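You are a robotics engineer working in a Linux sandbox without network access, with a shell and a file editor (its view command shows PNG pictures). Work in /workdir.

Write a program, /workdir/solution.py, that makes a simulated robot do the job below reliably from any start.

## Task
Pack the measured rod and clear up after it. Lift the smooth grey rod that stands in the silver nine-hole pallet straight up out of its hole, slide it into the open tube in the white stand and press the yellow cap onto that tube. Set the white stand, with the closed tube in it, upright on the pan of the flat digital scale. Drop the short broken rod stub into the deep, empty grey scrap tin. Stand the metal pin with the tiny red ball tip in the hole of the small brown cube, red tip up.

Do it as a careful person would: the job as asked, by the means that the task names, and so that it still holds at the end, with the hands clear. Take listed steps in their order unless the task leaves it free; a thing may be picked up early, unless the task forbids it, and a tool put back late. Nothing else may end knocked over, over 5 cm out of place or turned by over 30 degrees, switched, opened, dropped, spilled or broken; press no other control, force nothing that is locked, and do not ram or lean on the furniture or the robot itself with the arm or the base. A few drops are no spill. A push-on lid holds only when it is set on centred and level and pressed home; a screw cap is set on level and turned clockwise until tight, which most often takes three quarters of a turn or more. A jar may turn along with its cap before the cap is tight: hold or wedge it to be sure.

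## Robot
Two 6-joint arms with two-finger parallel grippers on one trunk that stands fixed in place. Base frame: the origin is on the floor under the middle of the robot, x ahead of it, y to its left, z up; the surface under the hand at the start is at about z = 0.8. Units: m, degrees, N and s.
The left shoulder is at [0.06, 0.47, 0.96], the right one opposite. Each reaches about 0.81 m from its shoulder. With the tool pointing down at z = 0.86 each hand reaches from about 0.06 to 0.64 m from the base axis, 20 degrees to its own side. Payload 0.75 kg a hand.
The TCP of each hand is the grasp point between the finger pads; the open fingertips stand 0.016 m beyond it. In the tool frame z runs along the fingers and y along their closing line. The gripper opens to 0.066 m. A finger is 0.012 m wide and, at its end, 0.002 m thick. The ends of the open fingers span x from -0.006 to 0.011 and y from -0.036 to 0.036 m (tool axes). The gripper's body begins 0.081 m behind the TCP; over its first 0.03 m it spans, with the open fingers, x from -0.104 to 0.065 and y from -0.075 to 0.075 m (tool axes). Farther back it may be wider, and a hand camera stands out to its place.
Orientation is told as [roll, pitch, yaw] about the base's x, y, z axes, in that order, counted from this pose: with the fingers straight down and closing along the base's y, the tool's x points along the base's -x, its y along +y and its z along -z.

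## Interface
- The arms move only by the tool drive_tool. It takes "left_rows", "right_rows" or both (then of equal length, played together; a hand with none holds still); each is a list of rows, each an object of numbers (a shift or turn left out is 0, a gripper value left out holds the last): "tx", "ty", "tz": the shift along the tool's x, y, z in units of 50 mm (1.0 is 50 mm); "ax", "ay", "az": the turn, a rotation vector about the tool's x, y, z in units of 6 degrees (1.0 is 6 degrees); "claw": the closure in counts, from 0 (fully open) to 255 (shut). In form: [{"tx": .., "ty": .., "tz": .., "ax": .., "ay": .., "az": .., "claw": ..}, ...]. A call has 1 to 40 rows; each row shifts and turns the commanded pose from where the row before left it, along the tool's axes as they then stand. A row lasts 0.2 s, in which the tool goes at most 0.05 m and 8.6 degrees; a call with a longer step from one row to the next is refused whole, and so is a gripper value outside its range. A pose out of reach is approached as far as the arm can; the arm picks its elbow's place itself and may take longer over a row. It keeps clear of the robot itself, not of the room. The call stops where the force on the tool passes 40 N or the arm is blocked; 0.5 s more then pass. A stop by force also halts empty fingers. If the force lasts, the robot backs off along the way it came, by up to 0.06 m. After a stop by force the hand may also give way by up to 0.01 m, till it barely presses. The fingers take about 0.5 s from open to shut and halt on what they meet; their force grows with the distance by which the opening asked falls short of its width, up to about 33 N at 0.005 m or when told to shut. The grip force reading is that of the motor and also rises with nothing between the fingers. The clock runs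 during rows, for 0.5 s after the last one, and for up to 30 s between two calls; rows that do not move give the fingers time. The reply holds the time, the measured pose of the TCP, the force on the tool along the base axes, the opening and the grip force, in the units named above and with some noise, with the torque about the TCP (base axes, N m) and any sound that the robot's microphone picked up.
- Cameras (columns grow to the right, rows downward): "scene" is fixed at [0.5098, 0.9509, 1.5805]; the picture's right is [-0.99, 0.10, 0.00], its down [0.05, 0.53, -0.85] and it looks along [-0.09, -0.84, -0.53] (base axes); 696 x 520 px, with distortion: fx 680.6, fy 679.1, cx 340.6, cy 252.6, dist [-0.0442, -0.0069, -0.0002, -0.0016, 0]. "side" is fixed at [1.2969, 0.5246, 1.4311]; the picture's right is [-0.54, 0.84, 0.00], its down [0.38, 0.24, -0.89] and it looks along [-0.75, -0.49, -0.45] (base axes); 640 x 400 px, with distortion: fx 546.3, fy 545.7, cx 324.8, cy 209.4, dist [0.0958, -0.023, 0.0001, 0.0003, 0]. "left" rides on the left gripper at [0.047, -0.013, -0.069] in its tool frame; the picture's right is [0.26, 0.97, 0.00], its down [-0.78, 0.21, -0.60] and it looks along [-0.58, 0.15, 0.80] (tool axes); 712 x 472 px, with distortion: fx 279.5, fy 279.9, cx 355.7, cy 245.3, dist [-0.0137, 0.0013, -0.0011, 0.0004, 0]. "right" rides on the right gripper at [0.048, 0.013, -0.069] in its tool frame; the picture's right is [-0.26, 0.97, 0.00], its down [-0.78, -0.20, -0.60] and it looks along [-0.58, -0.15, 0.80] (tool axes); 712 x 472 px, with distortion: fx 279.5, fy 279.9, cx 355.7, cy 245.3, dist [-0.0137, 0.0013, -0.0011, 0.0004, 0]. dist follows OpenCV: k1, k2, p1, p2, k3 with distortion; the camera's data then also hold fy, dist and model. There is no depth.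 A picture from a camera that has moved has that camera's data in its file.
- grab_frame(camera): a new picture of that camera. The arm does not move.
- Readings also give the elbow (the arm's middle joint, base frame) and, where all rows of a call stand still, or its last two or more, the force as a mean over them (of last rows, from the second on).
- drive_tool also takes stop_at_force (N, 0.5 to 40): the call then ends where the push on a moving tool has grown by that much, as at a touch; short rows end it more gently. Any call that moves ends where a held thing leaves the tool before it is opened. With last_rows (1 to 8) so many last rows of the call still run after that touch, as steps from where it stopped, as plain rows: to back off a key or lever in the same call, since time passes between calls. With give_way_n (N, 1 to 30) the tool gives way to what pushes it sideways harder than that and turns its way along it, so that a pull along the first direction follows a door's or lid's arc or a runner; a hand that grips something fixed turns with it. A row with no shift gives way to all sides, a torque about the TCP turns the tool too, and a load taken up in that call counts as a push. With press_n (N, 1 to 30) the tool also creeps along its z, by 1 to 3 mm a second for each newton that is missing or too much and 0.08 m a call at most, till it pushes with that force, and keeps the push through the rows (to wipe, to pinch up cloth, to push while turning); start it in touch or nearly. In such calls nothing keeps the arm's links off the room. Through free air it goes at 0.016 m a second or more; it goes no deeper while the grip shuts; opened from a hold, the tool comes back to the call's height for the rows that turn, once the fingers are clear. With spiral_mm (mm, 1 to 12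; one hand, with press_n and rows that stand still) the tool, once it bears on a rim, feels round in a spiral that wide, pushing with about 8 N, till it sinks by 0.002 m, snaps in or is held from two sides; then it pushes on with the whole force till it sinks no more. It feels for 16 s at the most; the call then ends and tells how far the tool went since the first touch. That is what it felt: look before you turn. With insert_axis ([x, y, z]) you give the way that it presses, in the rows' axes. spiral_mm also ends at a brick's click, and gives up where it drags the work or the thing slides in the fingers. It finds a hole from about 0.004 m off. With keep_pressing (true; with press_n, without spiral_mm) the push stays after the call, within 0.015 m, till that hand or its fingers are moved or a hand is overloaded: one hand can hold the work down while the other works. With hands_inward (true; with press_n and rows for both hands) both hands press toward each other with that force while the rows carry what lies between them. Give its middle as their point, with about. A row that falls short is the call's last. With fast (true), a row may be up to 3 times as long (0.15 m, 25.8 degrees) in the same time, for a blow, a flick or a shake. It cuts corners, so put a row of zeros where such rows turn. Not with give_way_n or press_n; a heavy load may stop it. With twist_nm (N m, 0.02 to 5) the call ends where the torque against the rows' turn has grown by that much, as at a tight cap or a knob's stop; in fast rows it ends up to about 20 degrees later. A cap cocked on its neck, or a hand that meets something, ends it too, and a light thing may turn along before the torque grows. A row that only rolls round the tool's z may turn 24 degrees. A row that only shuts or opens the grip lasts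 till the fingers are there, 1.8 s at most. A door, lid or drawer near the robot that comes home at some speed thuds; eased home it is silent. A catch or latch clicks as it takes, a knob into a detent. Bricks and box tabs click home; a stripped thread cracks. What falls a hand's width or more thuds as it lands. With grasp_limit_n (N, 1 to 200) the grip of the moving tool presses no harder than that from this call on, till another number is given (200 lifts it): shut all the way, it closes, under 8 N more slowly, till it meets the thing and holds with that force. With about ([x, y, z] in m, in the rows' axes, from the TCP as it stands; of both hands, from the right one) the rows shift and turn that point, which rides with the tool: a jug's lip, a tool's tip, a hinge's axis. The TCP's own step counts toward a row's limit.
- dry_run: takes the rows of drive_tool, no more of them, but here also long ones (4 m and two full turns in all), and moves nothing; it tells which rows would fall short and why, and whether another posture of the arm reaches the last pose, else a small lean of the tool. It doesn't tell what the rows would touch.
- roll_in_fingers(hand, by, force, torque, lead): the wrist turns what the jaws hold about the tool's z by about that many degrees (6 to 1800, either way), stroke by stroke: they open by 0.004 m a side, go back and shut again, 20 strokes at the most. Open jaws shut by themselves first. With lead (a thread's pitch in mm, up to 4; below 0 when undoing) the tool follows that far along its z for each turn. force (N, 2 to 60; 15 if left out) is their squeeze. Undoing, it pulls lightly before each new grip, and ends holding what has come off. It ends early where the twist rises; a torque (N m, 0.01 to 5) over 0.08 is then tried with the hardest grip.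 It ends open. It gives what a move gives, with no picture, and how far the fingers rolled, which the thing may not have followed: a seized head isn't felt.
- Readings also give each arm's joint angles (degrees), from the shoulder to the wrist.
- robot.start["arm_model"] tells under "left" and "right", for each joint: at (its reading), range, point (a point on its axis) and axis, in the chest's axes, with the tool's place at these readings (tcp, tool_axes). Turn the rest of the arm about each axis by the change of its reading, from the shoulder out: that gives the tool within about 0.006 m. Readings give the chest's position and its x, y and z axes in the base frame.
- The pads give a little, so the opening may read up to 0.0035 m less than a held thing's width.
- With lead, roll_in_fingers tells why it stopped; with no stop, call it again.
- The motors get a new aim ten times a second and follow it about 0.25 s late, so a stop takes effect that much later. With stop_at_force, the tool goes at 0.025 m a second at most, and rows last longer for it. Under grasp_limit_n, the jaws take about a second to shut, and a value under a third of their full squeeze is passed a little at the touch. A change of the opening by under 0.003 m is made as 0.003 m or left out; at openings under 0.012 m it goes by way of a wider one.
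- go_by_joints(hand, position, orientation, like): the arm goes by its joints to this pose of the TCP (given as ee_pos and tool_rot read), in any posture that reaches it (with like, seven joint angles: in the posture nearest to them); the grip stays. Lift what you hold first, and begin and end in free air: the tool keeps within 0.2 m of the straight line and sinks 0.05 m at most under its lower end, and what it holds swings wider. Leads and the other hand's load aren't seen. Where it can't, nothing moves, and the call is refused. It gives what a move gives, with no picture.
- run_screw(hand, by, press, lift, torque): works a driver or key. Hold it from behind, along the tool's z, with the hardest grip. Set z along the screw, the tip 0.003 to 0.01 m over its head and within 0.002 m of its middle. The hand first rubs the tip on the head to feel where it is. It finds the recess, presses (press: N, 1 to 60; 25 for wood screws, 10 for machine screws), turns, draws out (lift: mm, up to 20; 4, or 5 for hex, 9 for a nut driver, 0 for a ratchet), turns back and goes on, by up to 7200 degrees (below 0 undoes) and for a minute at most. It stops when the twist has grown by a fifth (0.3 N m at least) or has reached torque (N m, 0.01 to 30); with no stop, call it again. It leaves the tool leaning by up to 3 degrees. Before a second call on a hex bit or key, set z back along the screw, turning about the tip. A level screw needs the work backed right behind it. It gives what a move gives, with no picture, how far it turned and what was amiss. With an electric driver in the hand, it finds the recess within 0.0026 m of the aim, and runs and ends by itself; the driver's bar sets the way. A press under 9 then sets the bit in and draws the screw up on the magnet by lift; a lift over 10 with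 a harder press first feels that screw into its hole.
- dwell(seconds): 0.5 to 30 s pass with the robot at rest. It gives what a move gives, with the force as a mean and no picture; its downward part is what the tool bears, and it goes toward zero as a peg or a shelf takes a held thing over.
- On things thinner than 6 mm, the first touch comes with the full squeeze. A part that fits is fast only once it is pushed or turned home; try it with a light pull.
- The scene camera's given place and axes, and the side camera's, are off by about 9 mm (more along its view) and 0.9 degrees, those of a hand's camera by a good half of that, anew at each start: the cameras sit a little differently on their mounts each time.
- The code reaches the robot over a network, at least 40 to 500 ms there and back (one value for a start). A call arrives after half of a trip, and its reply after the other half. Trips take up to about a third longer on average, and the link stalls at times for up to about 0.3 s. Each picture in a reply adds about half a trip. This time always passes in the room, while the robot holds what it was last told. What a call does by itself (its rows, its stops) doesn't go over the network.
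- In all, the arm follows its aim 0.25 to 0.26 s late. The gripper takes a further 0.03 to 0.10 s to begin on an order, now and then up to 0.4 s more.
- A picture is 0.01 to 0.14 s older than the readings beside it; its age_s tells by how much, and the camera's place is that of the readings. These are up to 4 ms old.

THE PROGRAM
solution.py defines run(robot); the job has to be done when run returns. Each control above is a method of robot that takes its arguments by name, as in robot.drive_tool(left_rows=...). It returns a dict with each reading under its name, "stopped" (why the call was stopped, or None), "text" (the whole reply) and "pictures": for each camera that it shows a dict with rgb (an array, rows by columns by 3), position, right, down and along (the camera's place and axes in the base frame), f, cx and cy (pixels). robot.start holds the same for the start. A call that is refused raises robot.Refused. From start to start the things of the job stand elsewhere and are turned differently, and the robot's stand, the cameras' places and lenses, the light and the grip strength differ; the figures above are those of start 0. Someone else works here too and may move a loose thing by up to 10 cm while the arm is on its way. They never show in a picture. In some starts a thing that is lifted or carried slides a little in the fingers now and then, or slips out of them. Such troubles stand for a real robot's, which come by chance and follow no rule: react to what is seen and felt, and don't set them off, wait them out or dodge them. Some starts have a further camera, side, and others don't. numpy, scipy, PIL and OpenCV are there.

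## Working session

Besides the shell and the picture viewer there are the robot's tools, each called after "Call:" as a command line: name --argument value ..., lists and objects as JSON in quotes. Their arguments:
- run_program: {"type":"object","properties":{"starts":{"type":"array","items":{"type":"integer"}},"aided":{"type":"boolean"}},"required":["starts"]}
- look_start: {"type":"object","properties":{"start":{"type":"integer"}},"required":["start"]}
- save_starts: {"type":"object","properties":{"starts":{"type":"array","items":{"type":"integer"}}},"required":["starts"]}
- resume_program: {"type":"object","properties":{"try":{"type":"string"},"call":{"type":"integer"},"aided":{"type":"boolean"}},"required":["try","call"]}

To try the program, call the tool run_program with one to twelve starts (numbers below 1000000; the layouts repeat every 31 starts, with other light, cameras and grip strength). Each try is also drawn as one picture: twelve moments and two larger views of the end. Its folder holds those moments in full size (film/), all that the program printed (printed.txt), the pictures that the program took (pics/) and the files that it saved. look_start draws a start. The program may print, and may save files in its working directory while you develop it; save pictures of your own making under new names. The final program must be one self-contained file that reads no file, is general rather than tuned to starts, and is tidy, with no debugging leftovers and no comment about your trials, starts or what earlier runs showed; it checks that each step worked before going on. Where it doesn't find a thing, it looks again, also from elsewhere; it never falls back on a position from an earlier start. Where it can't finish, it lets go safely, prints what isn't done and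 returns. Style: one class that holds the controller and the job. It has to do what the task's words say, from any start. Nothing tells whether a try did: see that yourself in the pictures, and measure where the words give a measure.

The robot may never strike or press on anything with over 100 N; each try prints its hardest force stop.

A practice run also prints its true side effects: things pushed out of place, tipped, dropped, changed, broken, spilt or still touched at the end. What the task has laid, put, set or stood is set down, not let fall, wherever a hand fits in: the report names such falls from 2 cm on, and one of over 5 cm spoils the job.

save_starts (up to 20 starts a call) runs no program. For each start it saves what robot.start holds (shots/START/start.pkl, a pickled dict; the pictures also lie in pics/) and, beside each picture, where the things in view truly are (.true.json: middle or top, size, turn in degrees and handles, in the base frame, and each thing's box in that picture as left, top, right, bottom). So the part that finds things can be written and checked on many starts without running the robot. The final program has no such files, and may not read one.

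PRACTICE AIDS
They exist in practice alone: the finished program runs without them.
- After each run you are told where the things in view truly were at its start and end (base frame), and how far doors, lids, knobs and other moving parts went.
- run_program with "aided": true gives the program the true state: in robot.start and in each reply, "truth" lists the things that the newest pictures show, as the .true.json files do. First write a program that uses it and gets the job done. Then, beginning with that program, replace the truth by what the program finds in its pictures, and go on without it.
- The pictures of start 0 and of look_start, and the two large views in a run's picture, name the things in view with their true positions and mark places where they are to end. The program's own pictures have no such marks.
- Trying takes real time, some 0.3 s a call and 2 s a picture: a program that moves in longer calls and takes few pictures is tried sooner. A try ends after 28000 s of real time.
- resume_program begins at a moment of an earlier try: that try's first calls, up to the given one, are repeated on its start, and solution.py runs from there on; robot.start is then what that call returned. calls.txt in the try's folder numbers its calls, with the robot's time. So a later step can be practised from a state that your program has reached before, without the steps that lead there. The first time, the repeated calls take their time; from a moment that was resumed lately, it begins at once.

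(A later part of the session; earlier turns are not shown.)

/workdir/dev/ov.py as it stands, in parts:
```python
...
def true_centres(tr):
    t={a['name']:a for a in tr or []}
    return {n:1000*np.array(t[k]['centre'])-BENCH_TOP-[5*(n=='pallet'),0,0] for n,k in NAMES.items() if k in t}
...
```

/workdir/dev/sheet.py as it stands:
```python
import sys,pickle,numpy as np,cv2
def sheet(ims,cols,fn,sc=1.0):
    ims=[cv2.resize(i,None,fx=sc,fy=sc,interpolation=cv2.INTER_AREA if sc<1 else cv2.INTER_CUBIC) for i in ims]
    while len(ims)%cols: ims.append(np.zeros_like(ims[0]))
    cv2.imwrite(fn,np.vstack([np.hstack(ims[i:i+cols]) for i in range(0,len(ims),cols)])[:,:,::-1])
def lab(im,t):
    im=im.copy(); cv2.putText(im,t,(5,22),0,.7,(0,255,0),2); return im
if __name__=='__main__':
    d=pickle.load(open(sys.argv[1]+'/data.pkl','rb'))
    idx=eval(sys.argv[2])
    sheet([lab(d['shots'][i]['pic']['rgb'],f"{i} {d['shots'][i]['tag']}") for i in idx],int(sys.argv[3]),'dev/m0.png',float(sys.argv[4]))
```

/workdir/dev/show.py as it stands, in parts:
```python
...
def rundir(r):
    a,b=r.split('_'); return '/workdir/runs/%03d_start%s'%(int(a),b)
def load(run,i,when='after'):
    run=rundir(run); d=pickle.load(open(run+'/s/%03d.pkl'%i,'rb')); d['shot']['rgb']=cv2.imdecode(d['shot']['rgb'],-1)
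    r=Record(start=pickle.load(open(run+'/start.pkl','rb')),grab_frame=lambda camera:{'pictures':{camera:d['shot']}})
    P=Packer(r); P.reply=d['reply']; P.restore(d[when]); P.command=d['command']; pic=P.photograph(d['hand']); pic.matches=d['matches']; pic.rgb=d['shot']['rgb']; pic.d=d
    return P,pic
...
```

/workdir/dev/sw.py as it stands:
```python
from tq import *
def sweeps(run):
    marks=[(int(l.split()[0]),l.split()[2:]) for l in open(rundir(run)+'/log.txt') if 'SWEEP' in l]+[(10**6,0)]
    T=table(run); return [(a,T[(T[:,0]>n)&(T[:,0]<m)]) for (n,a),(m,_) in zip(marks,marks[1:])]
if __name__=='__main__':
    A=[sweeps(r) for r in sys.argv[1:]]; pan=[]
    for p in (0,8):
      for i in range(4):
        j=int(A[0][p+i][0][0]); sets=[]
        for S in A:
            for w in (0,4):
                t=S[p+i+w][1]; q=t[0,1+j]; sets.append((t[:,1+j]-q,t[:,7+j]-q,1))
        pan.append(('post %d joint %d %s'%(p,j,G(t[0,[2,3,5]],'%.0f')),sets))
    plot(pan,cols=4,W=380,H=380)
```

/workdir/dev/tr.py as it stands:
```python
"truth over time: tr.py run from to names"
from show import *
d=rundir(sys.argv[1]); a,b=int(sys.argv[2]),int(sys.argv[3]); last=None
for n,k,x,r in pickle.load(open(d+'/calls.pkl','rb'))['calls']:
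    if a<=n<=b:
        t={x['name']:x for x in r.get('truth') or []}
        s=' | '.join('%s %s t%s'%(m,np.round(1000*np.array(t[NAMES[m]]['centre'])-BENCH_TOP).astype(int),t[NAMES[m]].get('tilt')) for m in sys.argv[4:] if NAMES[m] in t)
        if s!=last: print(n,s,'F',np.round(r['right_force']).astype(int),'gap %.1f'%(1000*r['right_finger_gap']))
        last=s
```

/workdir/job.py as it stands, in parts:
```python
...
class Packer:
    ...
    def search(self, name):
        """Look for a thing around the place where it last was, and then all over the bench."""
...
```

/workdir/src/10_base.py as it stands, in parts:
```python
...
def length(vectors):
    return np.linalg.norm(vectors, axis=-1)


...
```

View /workdir/dev/m0.png

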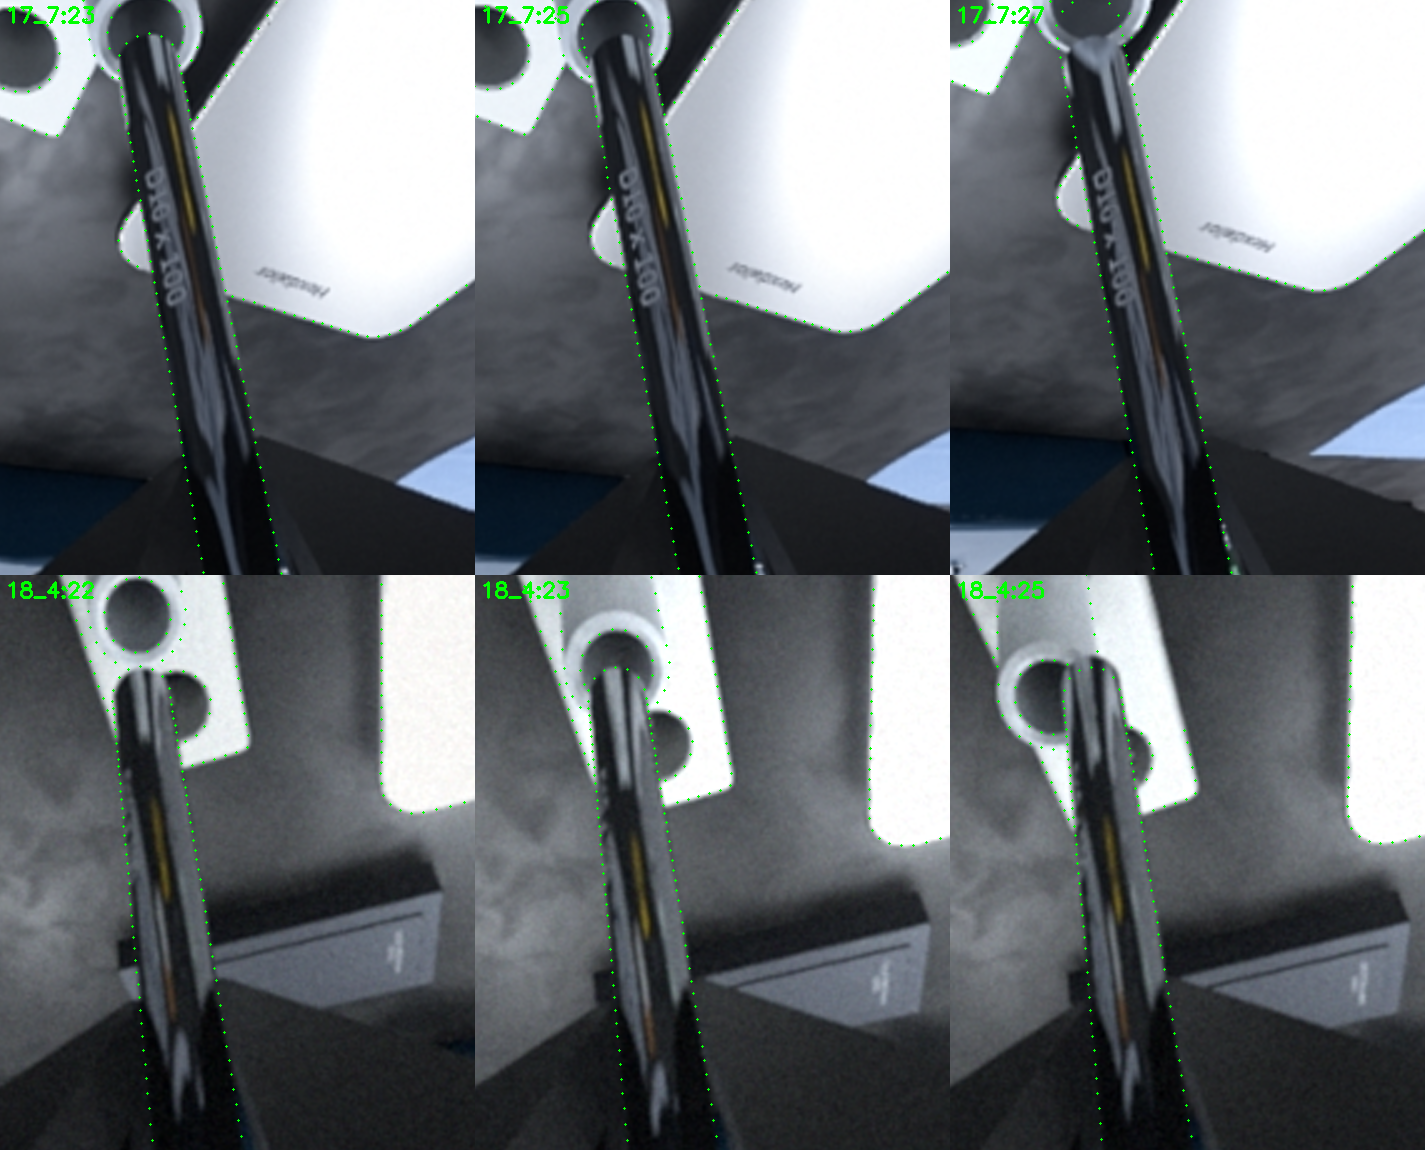

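View /workdir/dev/m1.png

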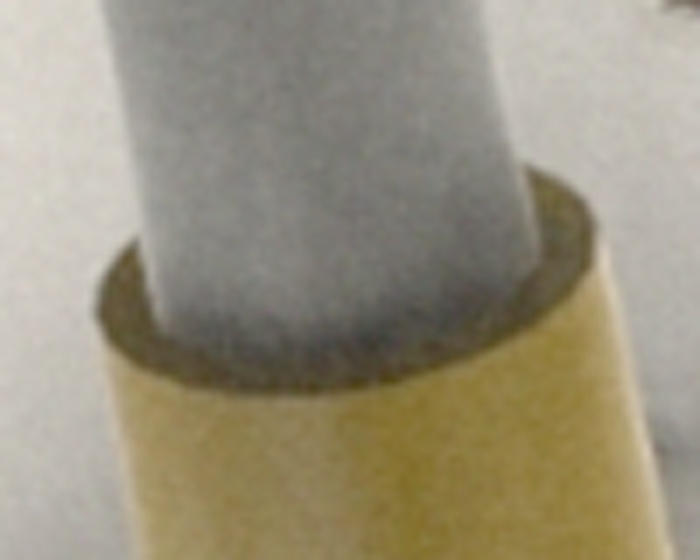

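```bash
cd /workdir/dev; cat > fine.py <<'E'
import re,sys,glob,numpy as np
for d in sys.argv[1:]:
  for f in sorted(glob.glob('/workdir/runs/%s*/log.txt'%d)):
    cur=None; on=False; R={}
    for l in open(f):
        m=re.search(r'> enter right (\w+)',l)
        if m: cur=m.group(1)
        if '> slide right 1.5' in l: on=True; continue
        if '< slide' in l: on=False
        m=re.search(r'miss \[(.*?)\]',l)
        if on and m:
            v=np.array(m.group(1).split(),float)
            if v[2]<-4.5: R.setdefault(cur,[]).append(v)
    print(f.split('/')[3],' '.join('%s n%d rms %s'%(k,len(v),np.sqrt((np.array(v)**2).mean(0))[:2].round(2)) for k,v in R.items()))
E
python3 fine.py 017; python3 - <<'E'
import json,glob,numpy as np
D=[]
for s in range(31):
    for f in glob.glob('/workdir/shots/%d/pics/*scene*.true.json'%s)+glob.glob('/workdir/shots/%d/*scene*.true.json'%s):
        t=json.load(open(f)); t=t if isinstance(t,list) else t.get('things',t)
        for a in t:
            if a['name']=='tube stand': D.append((round(1000*np.hypot(a['centre'][0]-.06,a['centre'][1]+.47)),s))
print(sorted(D))
E
ls ../runs/013_* ../runs/014_* | head -30; cat sw3.py | head -40
```

```text
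017_start0 rod n11 rms [0.64 0.99] cap n40 rms [0.65 1.3 ]
017_start11 rod n5 rms [1.06 0.5 ] cap n38 rms [0.65 0.67] pin n30 rms [0.62 0.53]
017_start22 rod n8 rms [0.61 0.43] cap n65 rms [0.53 0.96] pin n21 rms [0.49 0.55]
017_start27 rod n6 rms [0.9  0.62] cap n27 rms [1.45 0.93] pin n25 rms [0.92 0.6 ]
017_start4 rod n10 rms [1.01 0.25] cap n35 rms [0.56 0.61] pin n23 rms [0.58 0.67]
017_start7 rod n27 rms [0.77 0.98] cap n44 rms [0.89 0.88]
[(468, 27), (494, 19), (516, 17), (523, 28), (528, 6), (534, 13), (539, 1), (542, 4), (543, 2), (543, 15), (543, 21), (543, 29), (552, 12), (552, 16), (554, 22), (555, 14), (565, 5), (565, 8), (568, 10), (574, 20), (581, 18), (584, 30), (588, 3), (591, 25), (596, 23), (598, 26), (612, 24), (613, 11), (618, 0), (626, 9), (660, 7)]
../runs/013_start0:
calls.pkl
calls.txt
film
film.png
job_used.py
log.txt
out.pkl
pics
printed.txt
s
solution.py
start.pkl

../runs/013_start13:
calls.pkl
calls.txt
film
film.png
job_used.py
log.txt
out.pkl
pics
printed.txt
s
solution.py
start.pkl

../runs/013_start22:
calls.pkl
from sw import *
a,b=int(sys.argv[1]),int(sys.argv[2]); pans=[]
for run in sys.argv[3:]:
    S=series(run); st=pickle.load(open(rundir(run)+'/start.pkl','rb')); L=read_links(st,'right')
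    S=[s for s in S if a<=s[0]<=b]; n=np.array([s[0] for s in S]); C=np.array([s[1] for s in S]); M=np.array([s[2] for s in S])
    R=turn(z=-C[0,0]*DEG); PC,PM=[np.array([(R@forward(L,q*DEG)[0])[:3,3] for q in Q]) for Q in(C,M)]
    pans.append([('joint %d'%j,[(n,C[:,j],1),(n,M[:,j],1)]) for j in (1,2,4)]+[(t,[(n,PC[:,j]-PC[0,j],1),(n,PM[:,j]-np.median(PM[:,j]),1)]) for j,t in ((0,'radial'),(2,'z'))])
plot([p for r in zip(*pans) for p in r],cols=len(pans),W=760,H=200)
```

```bash
cd /workdir/runs; for r in 011 012 013 014; do echo "=== $r"; cat $(ls -d ${r}_* | head -1)/solution.py | tail -n +3 | cut -c1-260; done
```

```text
=== 011
def body(P):
    print(os.getcwd()); v=int(abs(P.reply['right_ee_pos'][0])*1e4)
    h='right'; L=P.links[h]; P.park('left')
    for pos,lean in (((550,-100,170),22),((370,-150,130),45)):
        head=np.arctan2(pos[1]+470,pos[0]-60); G=shift(*pos)@pointing(head,lean*DEG)
        P.travel(h,G); q0=backward(L,P.command[h])
        for wake in (0,1):
          for j,s,n in ((0,.05,10),(1,.2,12),(2,.1,11),(4,.1,9)):
            P.say('SWEEP',j,wake)
            for k in list(range(1,n//2+1))+list(range(n//2-1,-n-3,-1))+list(range(-n-1,1)):
                q=q0.copy(); q[j]+=k*s*DEG; A=forward(L,q)[0]
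                P.drive(h,[A@turn(z=.45*DEG),A@turn(z=-.45*DEG),A] if wake else [A])
def run(robot): main(robot,body)
=== 012
def body(P):
    h='right'; L=P.links[h]; P.park('left')
    pos,lean=(550,-100,170),22
    if P.robot.start['truth'][0]['centre'][0]!=0.519: pos,lean=(400,-100,130),35
    head=np.arctan2(pos[1]+470,pos[0]-60); G=shift(*pos)@pointing(head,lean*DEG)
    P.travel(h,G); A=P.command[h]; rad=np.array([np.cos(head),np.sin(head),0]); tan=np.cross(UP,rad)
    for i in range(20): P.drive(h,[])
    tri=list(range(1,9))+list(range(7,-9,-1))+list(range(-7,1))
    for d,s in ((rad,.4),(UP,.8),(tan,.4)):
        for k in tri: P.drive(h,[shift(*d*k*s)@A])
        for i in range(4): P.drive(h,[])
    for i in range(20): P.drive(h,[shift(z=3)@A,shift(z=-3)@A,A])
    for i in range(20): P.drive(h,[A@turn(z=.1*DEG),A@turn(z=-.1*DEG),A])
    rot=Rotation.from_matrix((A@turn(y=-np.pi))[:3,:3]).as_euler('xyz',degrees=True).tolist()
    for k in [0]*8+tri:
        B=shift(*rad*k*.4)@A
        P.reply=P.robot.go_by_joints(hand=h,position=((B[:3,3]+BENCH_TOP)/1000).tolist(),orientation=rot); P.drive(h,[])
def run(robot): main(robot,body)
=== 013
def body(P):
    h='right'; L=P.links[h]; P.park('left'); rng=np.random.default_rng(1); out=[]
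    x=P.robot.start['truth'][0]['centre'][0]; v=0 if x==0.519 else 1 if x==0.469 else 2
    P.ROW=[1.0,50,1.0][v]
    for name,r,z,lean,drop in (('far',669,190,45,80),('mid',614,125,42,20),('near',470,125,30,20),('cubefar',500,100,40,50),('cubenear',380,100,25,50)):
      for rep in range(3):
        head=45*DEG; rad=np.array([np.cos(head),np.sin(head),0])
        G=shift(*(np.array([60,-470,z])+r*rad))@pointing(head+rng.normal()*8*DEG,lean*DEG); foot=carry(invert(G),G[:3,3]-UP*drop)
        P.travel(h,shift(*rng.normal(size=2),40)@G); P.steer(h,shift(z=14)@G,foot,3); n0=P.n; M=[P.miss(h,G,foot)]
        for i in range(16):
            m=M[-1]; way=np.r_[0.7*m[:2],-1.0]
            if v==2:
                J=P.joints_for(h,shift(*way)@P.pose(h)); P.follow(h,[J])
            else: P.nudge(h,foot,way)
            M.append(P.miss(h,G,foot))
        out.append((name,v,P.joints(h)/DEG,-np.array(M)@turn(z=head)[:3,:3],to_step(invert(G)@P.pose(h))[3:]/DEG))
        pickle.dump(out,open('out.pkl','wb'))
def run(robot): main(robot,body)
=== 014
def body(P):
    h='right'; L=P.links[h]; P.park('left'); rng=np.random.default_rng(1); out=[]
    x=P.robot.start['truth'][0]['centre'][0]; v=0 if x==0.519 else 1 if x==0.469 else 2
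    P.ROW=[1.0,50,1.0][v]
    for name,r,z,lean,drop in (('far',669,190,45,80),('mid',614,125,42,20),('near',470,125,30,20),('cubefar',500,100,40,50),('cubenear',380,100,25,50)):
      for rep in range(3):
        head=45*DEG; rad=np.array([np.cos(head),np.sin(head),0])
        G=shift(*(np.array([60,-470,z])+r*rad))@pointing(head+rng.normal()*8*DEG,lean*DEG); foot=carry(invert(G),G[:3,3]-UP*drop)
        P.travel(h,shift(*rng.normal(size=2),40)@G); P.steer(h,shift(z=14)@G,foot,3); n0=P.n; M=[P.miss(h,G,foot)]
        for i in range(20):
            m=M[-1]; d=m-M[-2] if i else 0*m
            if v==0: way=np.r_[0.45*m[:2],-0.7]
            elif v==1: way=np.r_[0.5*m[:2]+0.5*d[:2],-0.35]
            else: way=np.r_[0.6*m[:2]+0.3*d[:2],-1.2]
            P.drive(h,[shift(*way)@P.command[h]])
            M.append(P.miss(h,G,foot))
        out.append((name,v,P.joints(h)/DEG,-np.array(M)@turn(z=head)[:3,:3],to_step(invert(G)@P.pose(h))[3:]/DEG))
        pickle.dump(out,open('out.pkl','wb'))
def run(robot): main(robot,body)
```

```bash
cd /workdir/dev; python3 show.py "17_7:51,52,55,56,63,64" 3 1.8 240,60,500,360; python3 tr.py 17_7 279 293 cap tube stand rod
```

```text
279 cap [594 -92 114] t12 | tube [599 -92  50] t0 | stand [600 -91  20] t0 | rod [599 -91  60] t1 F [3 1 6] gap 24.6
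281 cap [593 -92 111] t12 | tube [599 -92  50] t0 | stand [600 -91  20] t0 | rod [599 -92  60] t1 F [-5 -3  3] gap 24.6
282 cap [594 -93 108] t11 | tube [599 -92  50] t0 | stand [600 -91  20] t0 | rod [599 -92  60] t2 F [-9 -6  2] gap 24.6
283 cap [594 -92 107] t12 | tube [599 -92  50] t0 | stand [600 -91  20] t0 | rod [599 -91  60] t1 F [-3 -1  5] gap 24.6
284 cap [595 -91 107] t12 | tube [599 -92  50] t0 | stand [600 -91  20] t0 | rod [599 -91  60] t1 F [5 4 7] gap 24.6
285 cap [595 -92 107] t12 | tube [600 -92  50] t1 | stand [600 -91  20] t0 | rod [599 -91  60] t1 F [5 4 8] gap 24.6
286 cap [595 -92 106] t12 | tube [600 -92  50] t0 | stand [600 -91  20] t0 | rod [599 -91  60] t1 F [2 1 6] gap 24.6
287 cap [601 -91 107] t11 | tube [602 -91  50] t4 | stand [600 -91  20] t0 | rod [603 -91  60] t3 F [-18 -12   4] gap 24.6
288 cap [604 -90 107] t6 | tube [603 -90  50] t4 | stand [601 -91  20] t0 | rod [604 -90  60] t4 F [-21 -11   3] gap 24.6
289 cap [606 -91 108] t0 | tube [603 -91  50] t4 | stand [601 -91  20] t0 | rod [605 -90  60] t4 F [-22 -13   3] gap 24.6
290 cap [607 -90 107] t1 | tube [604 -91  50] t5 | stand [601 -91  20] t0 | rod [605 -90  60] t5 F [-7 -2  9] gap 24.6
291 cap [607 -91 107] t0 | tube [604 -91  50] t4 | stand [601 -91  20] t0 | rod [605 -90  60] t5 F [-15  -9   9] gap 24.6
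292 cap [606 -90 107] t1 | tube [603 -91  50] t4 | stand [601 -91  20] t0 | rod [605 -90  60] t4 F [-9 -4 12] gap 24.6
```

View /workdir/dev/m0.png

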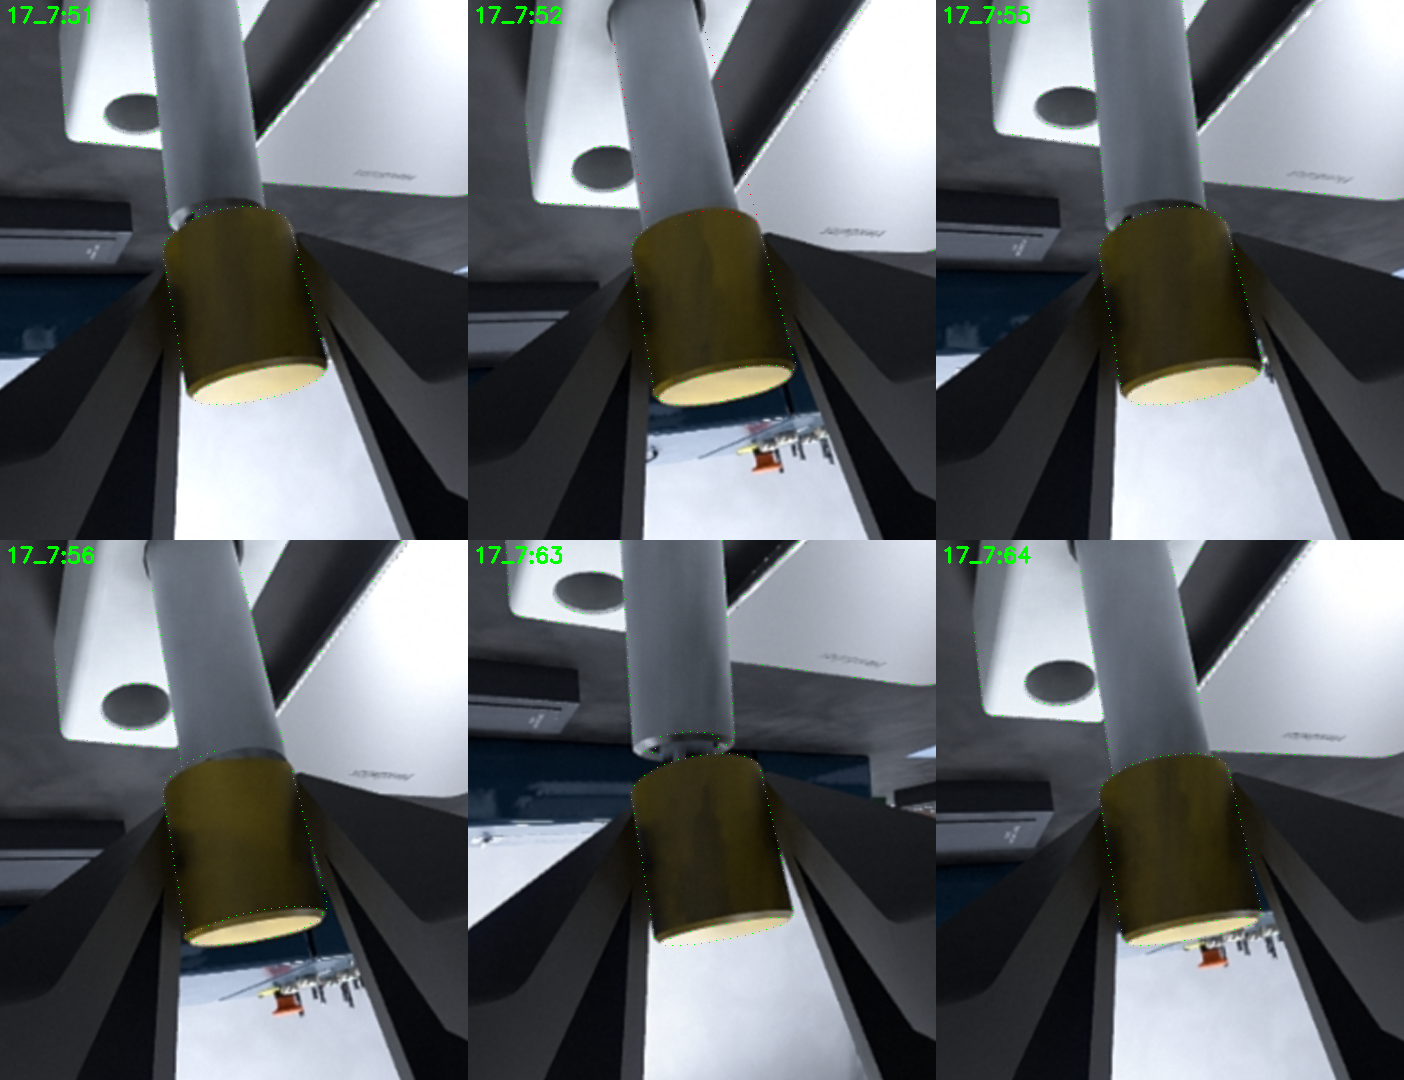

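```bash
cd /workdir/dev; cat > troubles.py <<'E'
"slips, force stops, and things that moved while no hand was near"
from show import *
for pat in sys.argv[1:]:
  for d in sorted(glob.glob('/workdir/runs/%s_*'%pat)):
    try: C=pickle.load(open(d+'/calls.pkl','rb'))['calls']
    except Exception: continue
    last={a['name']:np.array(a['centre'])*1000 for a in pickle.load(open(d+'/start.pkl','rb')).get('truth') or [] if 'centre' in a}; out=[]; near={}
    for n,k,x,r in C:
        h='right' if 'right_rows' in x else 'left'
        if r.get('stopped'): out.append('%d t%.0f %s z%.0f'%(n,r['t'],'LEFT-TOOL' if 'left the tool' in r['stopped'] else 'force %s %s'%(h[0],np.array(r[h+'_joint angles'])[[1,3,5]].astype(int)),1000*r[h+'_ee_pos'][2]-800))
        for m,c in last.items(): near[m]=min([near.get(m,1e9)]+[length(1000*np.array(r[g+'_ee_pos'])-c) for g in HANDS])
        for a in r.get('truth') or []:
            if 'centre' not in a: continue
            m=a['name']; c=np.array(a['centre'])*1000
            if m in last and length(c-last[m])>12 and near[m]>60 and 'tube' not in m.split()[-1] and (near[m]>110 or m not in('tube cap','carbide rod blank')): out.append('%d t%.0f %s moved %s near %.0f'%(n,r['t'],m,(c-last[m]).astype(int),near[m]))
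            last[m]=c; near[m]=min(length(1000*np.array(r[g+'_ee_pos'])-c) for g in HANDS)
    if out: print(d.split('/')[-1],'; '.join(out[:7]))
E
python3 troubles.py '0[01]?'
```

```text
010_start0 188 t326 force r [55 35 50] z124
010_start13 53 t130 LEFT-TOOL z168; 159 t243 tube cap moved [ 15  -1 -10] near 150
010_start22 82 t155 carbide rod blank moved [-32 -19 -41] near 152
015_start7 55 t142 force l [50 34 68] z160; 102 t208 force l [49 35 67] z158
016_start0 79 t189 tube stand moved [-15 -15   0] near 83; 325 t524 force r [40 81 41] z55
016_start11 482 t673 ruby tipped master pin moved [ -8 -26 -32] near 73
016_start22 357 t495 LEFT-TOOL z208
016_start7 75 t162 carbide rod blank moved [ 14 -20 -21] near 170; 339 t488 force r [57 29 47] z144; 340 t490 force r [57 27 53] z145; 341 t491 force r [57 26 60] z140; 343 t493 force r [57 34 50] z107; 344 t495 force r [57 38 44] z92
017_start0 412 t628 force r [52 50 39] z70; 413 t630 force r [52 48 45] z68; 414 t631 force r [52 48 48] z66; 415 t634 force r [51 47 54] z72; 416 t635 force r [51 46 58] z73; 417 t637 force r [50 46 63] z77; 418 t638 force r [50 46 65] z80
017_start11 363 t521 LEFT-TOOL z88; 397 t595 force r [49 55 36] z75; 398 t597 force r [49 53 43] z78; 399 t598 force r [49 53 46] z71; 400 t600 force r [48 53 49] z72; 401 t602 force r [47 53 54] z79; 413 t622 tube stand moved [137 443 -59] near 797
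017_start22 477 t633 LEFT-TOOL z84
017_start27 222 t359 tube stand moved [16  0  0] near 99; 326 t481 tube stand moved [-10  -7   0] near 85
018_start0 128 t325 tube stand moved [-12  -6   6] near 143; 129 t327 tube stand moved [-12   5   1] near 121; 130 t328 tube stand moved [ 1 16 -7] near 106; 135 t336 carbide rod blank moved [-6 29  0] near 118
018_start27 82 t198 force r [ 9 99 47] z171
018_start4 226 t498 force r [22 93 35] z112
018_start6 105 t252 force r [16 93 42] z162; 137 t307 force r [26 84 50] z108
018_start7 174 t403 force r [52 37 64] z114; 208 t478 force r [51 40 62] z111
018_start9 143 t300 force r [36 72 34] z111; 156 t315 force r [36 71 34] z111; 188 t372 force r [35 72 35] z117; 200 t386 force r [35 76 29] z111; 231 t434 force r [ 51  63 100] z58; 244 t461 force r [47 67 97] z73; 256 t489 force r [56 60 98] z28
```

```bash
cd /workdir/dev; for s in 27 0 11 4 22; do grep -A60 "> bring.*stub" ../runs/017_start$s/log.txt | grep "PIC" | head -3; done; grep -c "heard snap" ../runs/016_*/log.txt ../runs/018_*/log.txt
```

```text
527   PIC 96 r tin 0.84 stub 0.81 | stub in hand [4.5 0.1 21.7] ax [10.4 -0.0]
536  PIC 97 l pallet 0.57 scale 0.96 stand 0.90 cap 0.83 tube 0.58 tin 0.85 
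539  PIC 98 r scale 1.00 tin 0.78 
508   PIC 96 l scale 0.96 tin 0.86 stub 0.67 | stub in hand [6.8 0.1 18.4] ax [25.3 -0.2]
518  PIC 97 l scale 1.00 cube 1.00 tin 0.85 
520  PIC 98 l scale 1.00 cube 0.91 tin 0.94 
509   PIC 111 l tin 0.91 stub 0.75 | stub in hand [9.2 0.2 18.0] ax [34.6 -0.2]
518  PIC 112 l scale 1.00 tin 0.88 
520  PIC 113 l pallet 0.78 scale 0.91 cube 0.81 pin 0.83 tin 0.92 
503   PIC 110 l tin 0.76 stub 0.87 | stub in hand [10.2 0.1 17.3] ax [34.9 -0.1]
512  PIC 111 l scale 0.98 tin 0.87 
514  PIC 112 l pallet 0.75 scale 1.00 stand 0.94 cube 0.85 pin 0.88 tin 0.89 
533   PIC 86 l scale 1.00 tin 0.85 stub 0.89 | stub in hand [5.0 0.4 20.7] ax [10.3 -0.1]
542  PIC 87 l pallet 0.84 scale 1.00 stand 0.84!14 cap 0.97!16 tube 0.75 pin 0.79 tin 0.89 
544  PIC 88 l pallet 0.92 scale 1.00 stand 0.94 cube 0.93 cap 0.91 tube 0.79 tin 0.91 
../runs/016_start0/log.txt:1
../runs/016_start11/log.txt:0
../runs/016_start13/log.txt:1
../runs/016_start22/log.txt:0
../runs/016_start27/log.txt:1
../runs/016_start7/log.txt:0
../runs/018_start0/log.txt:0
../runs/018_start27/log.txt:1
../runs/018_start4/log.txt:1
../runs/018_start6/log.txt:1
../runs/018_start7/log.txt:0
../runs/018_start9/log.txt:1
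```

```bash
cd /workdir/dev; python3 show.py "17_27:96,97,98 17_11:111,112,113" 3 0.65; grep -h "heard" ../runs/016_start{11,22,7}/log.txt | head; python3 - <<'E'
from show import *
for r in ('16_11','16_22','16_7'):
    C=pickle.load(open(rundir(r)+'/calls.pkl','rb'))['calls']; last=None
    for n,k,x,q in C:
        c=true_centres(q.get('truth')).get('cap')
        if c is not None and 95<c[2]<106 and q['right_finger_gap']<.03:
            print((n,round(c[2]),round(q['right_force'][2]),q.get('heard','')),end=' ')
        if n>260: break
    print()
E
```

```text
357  NOTE heard thud
```

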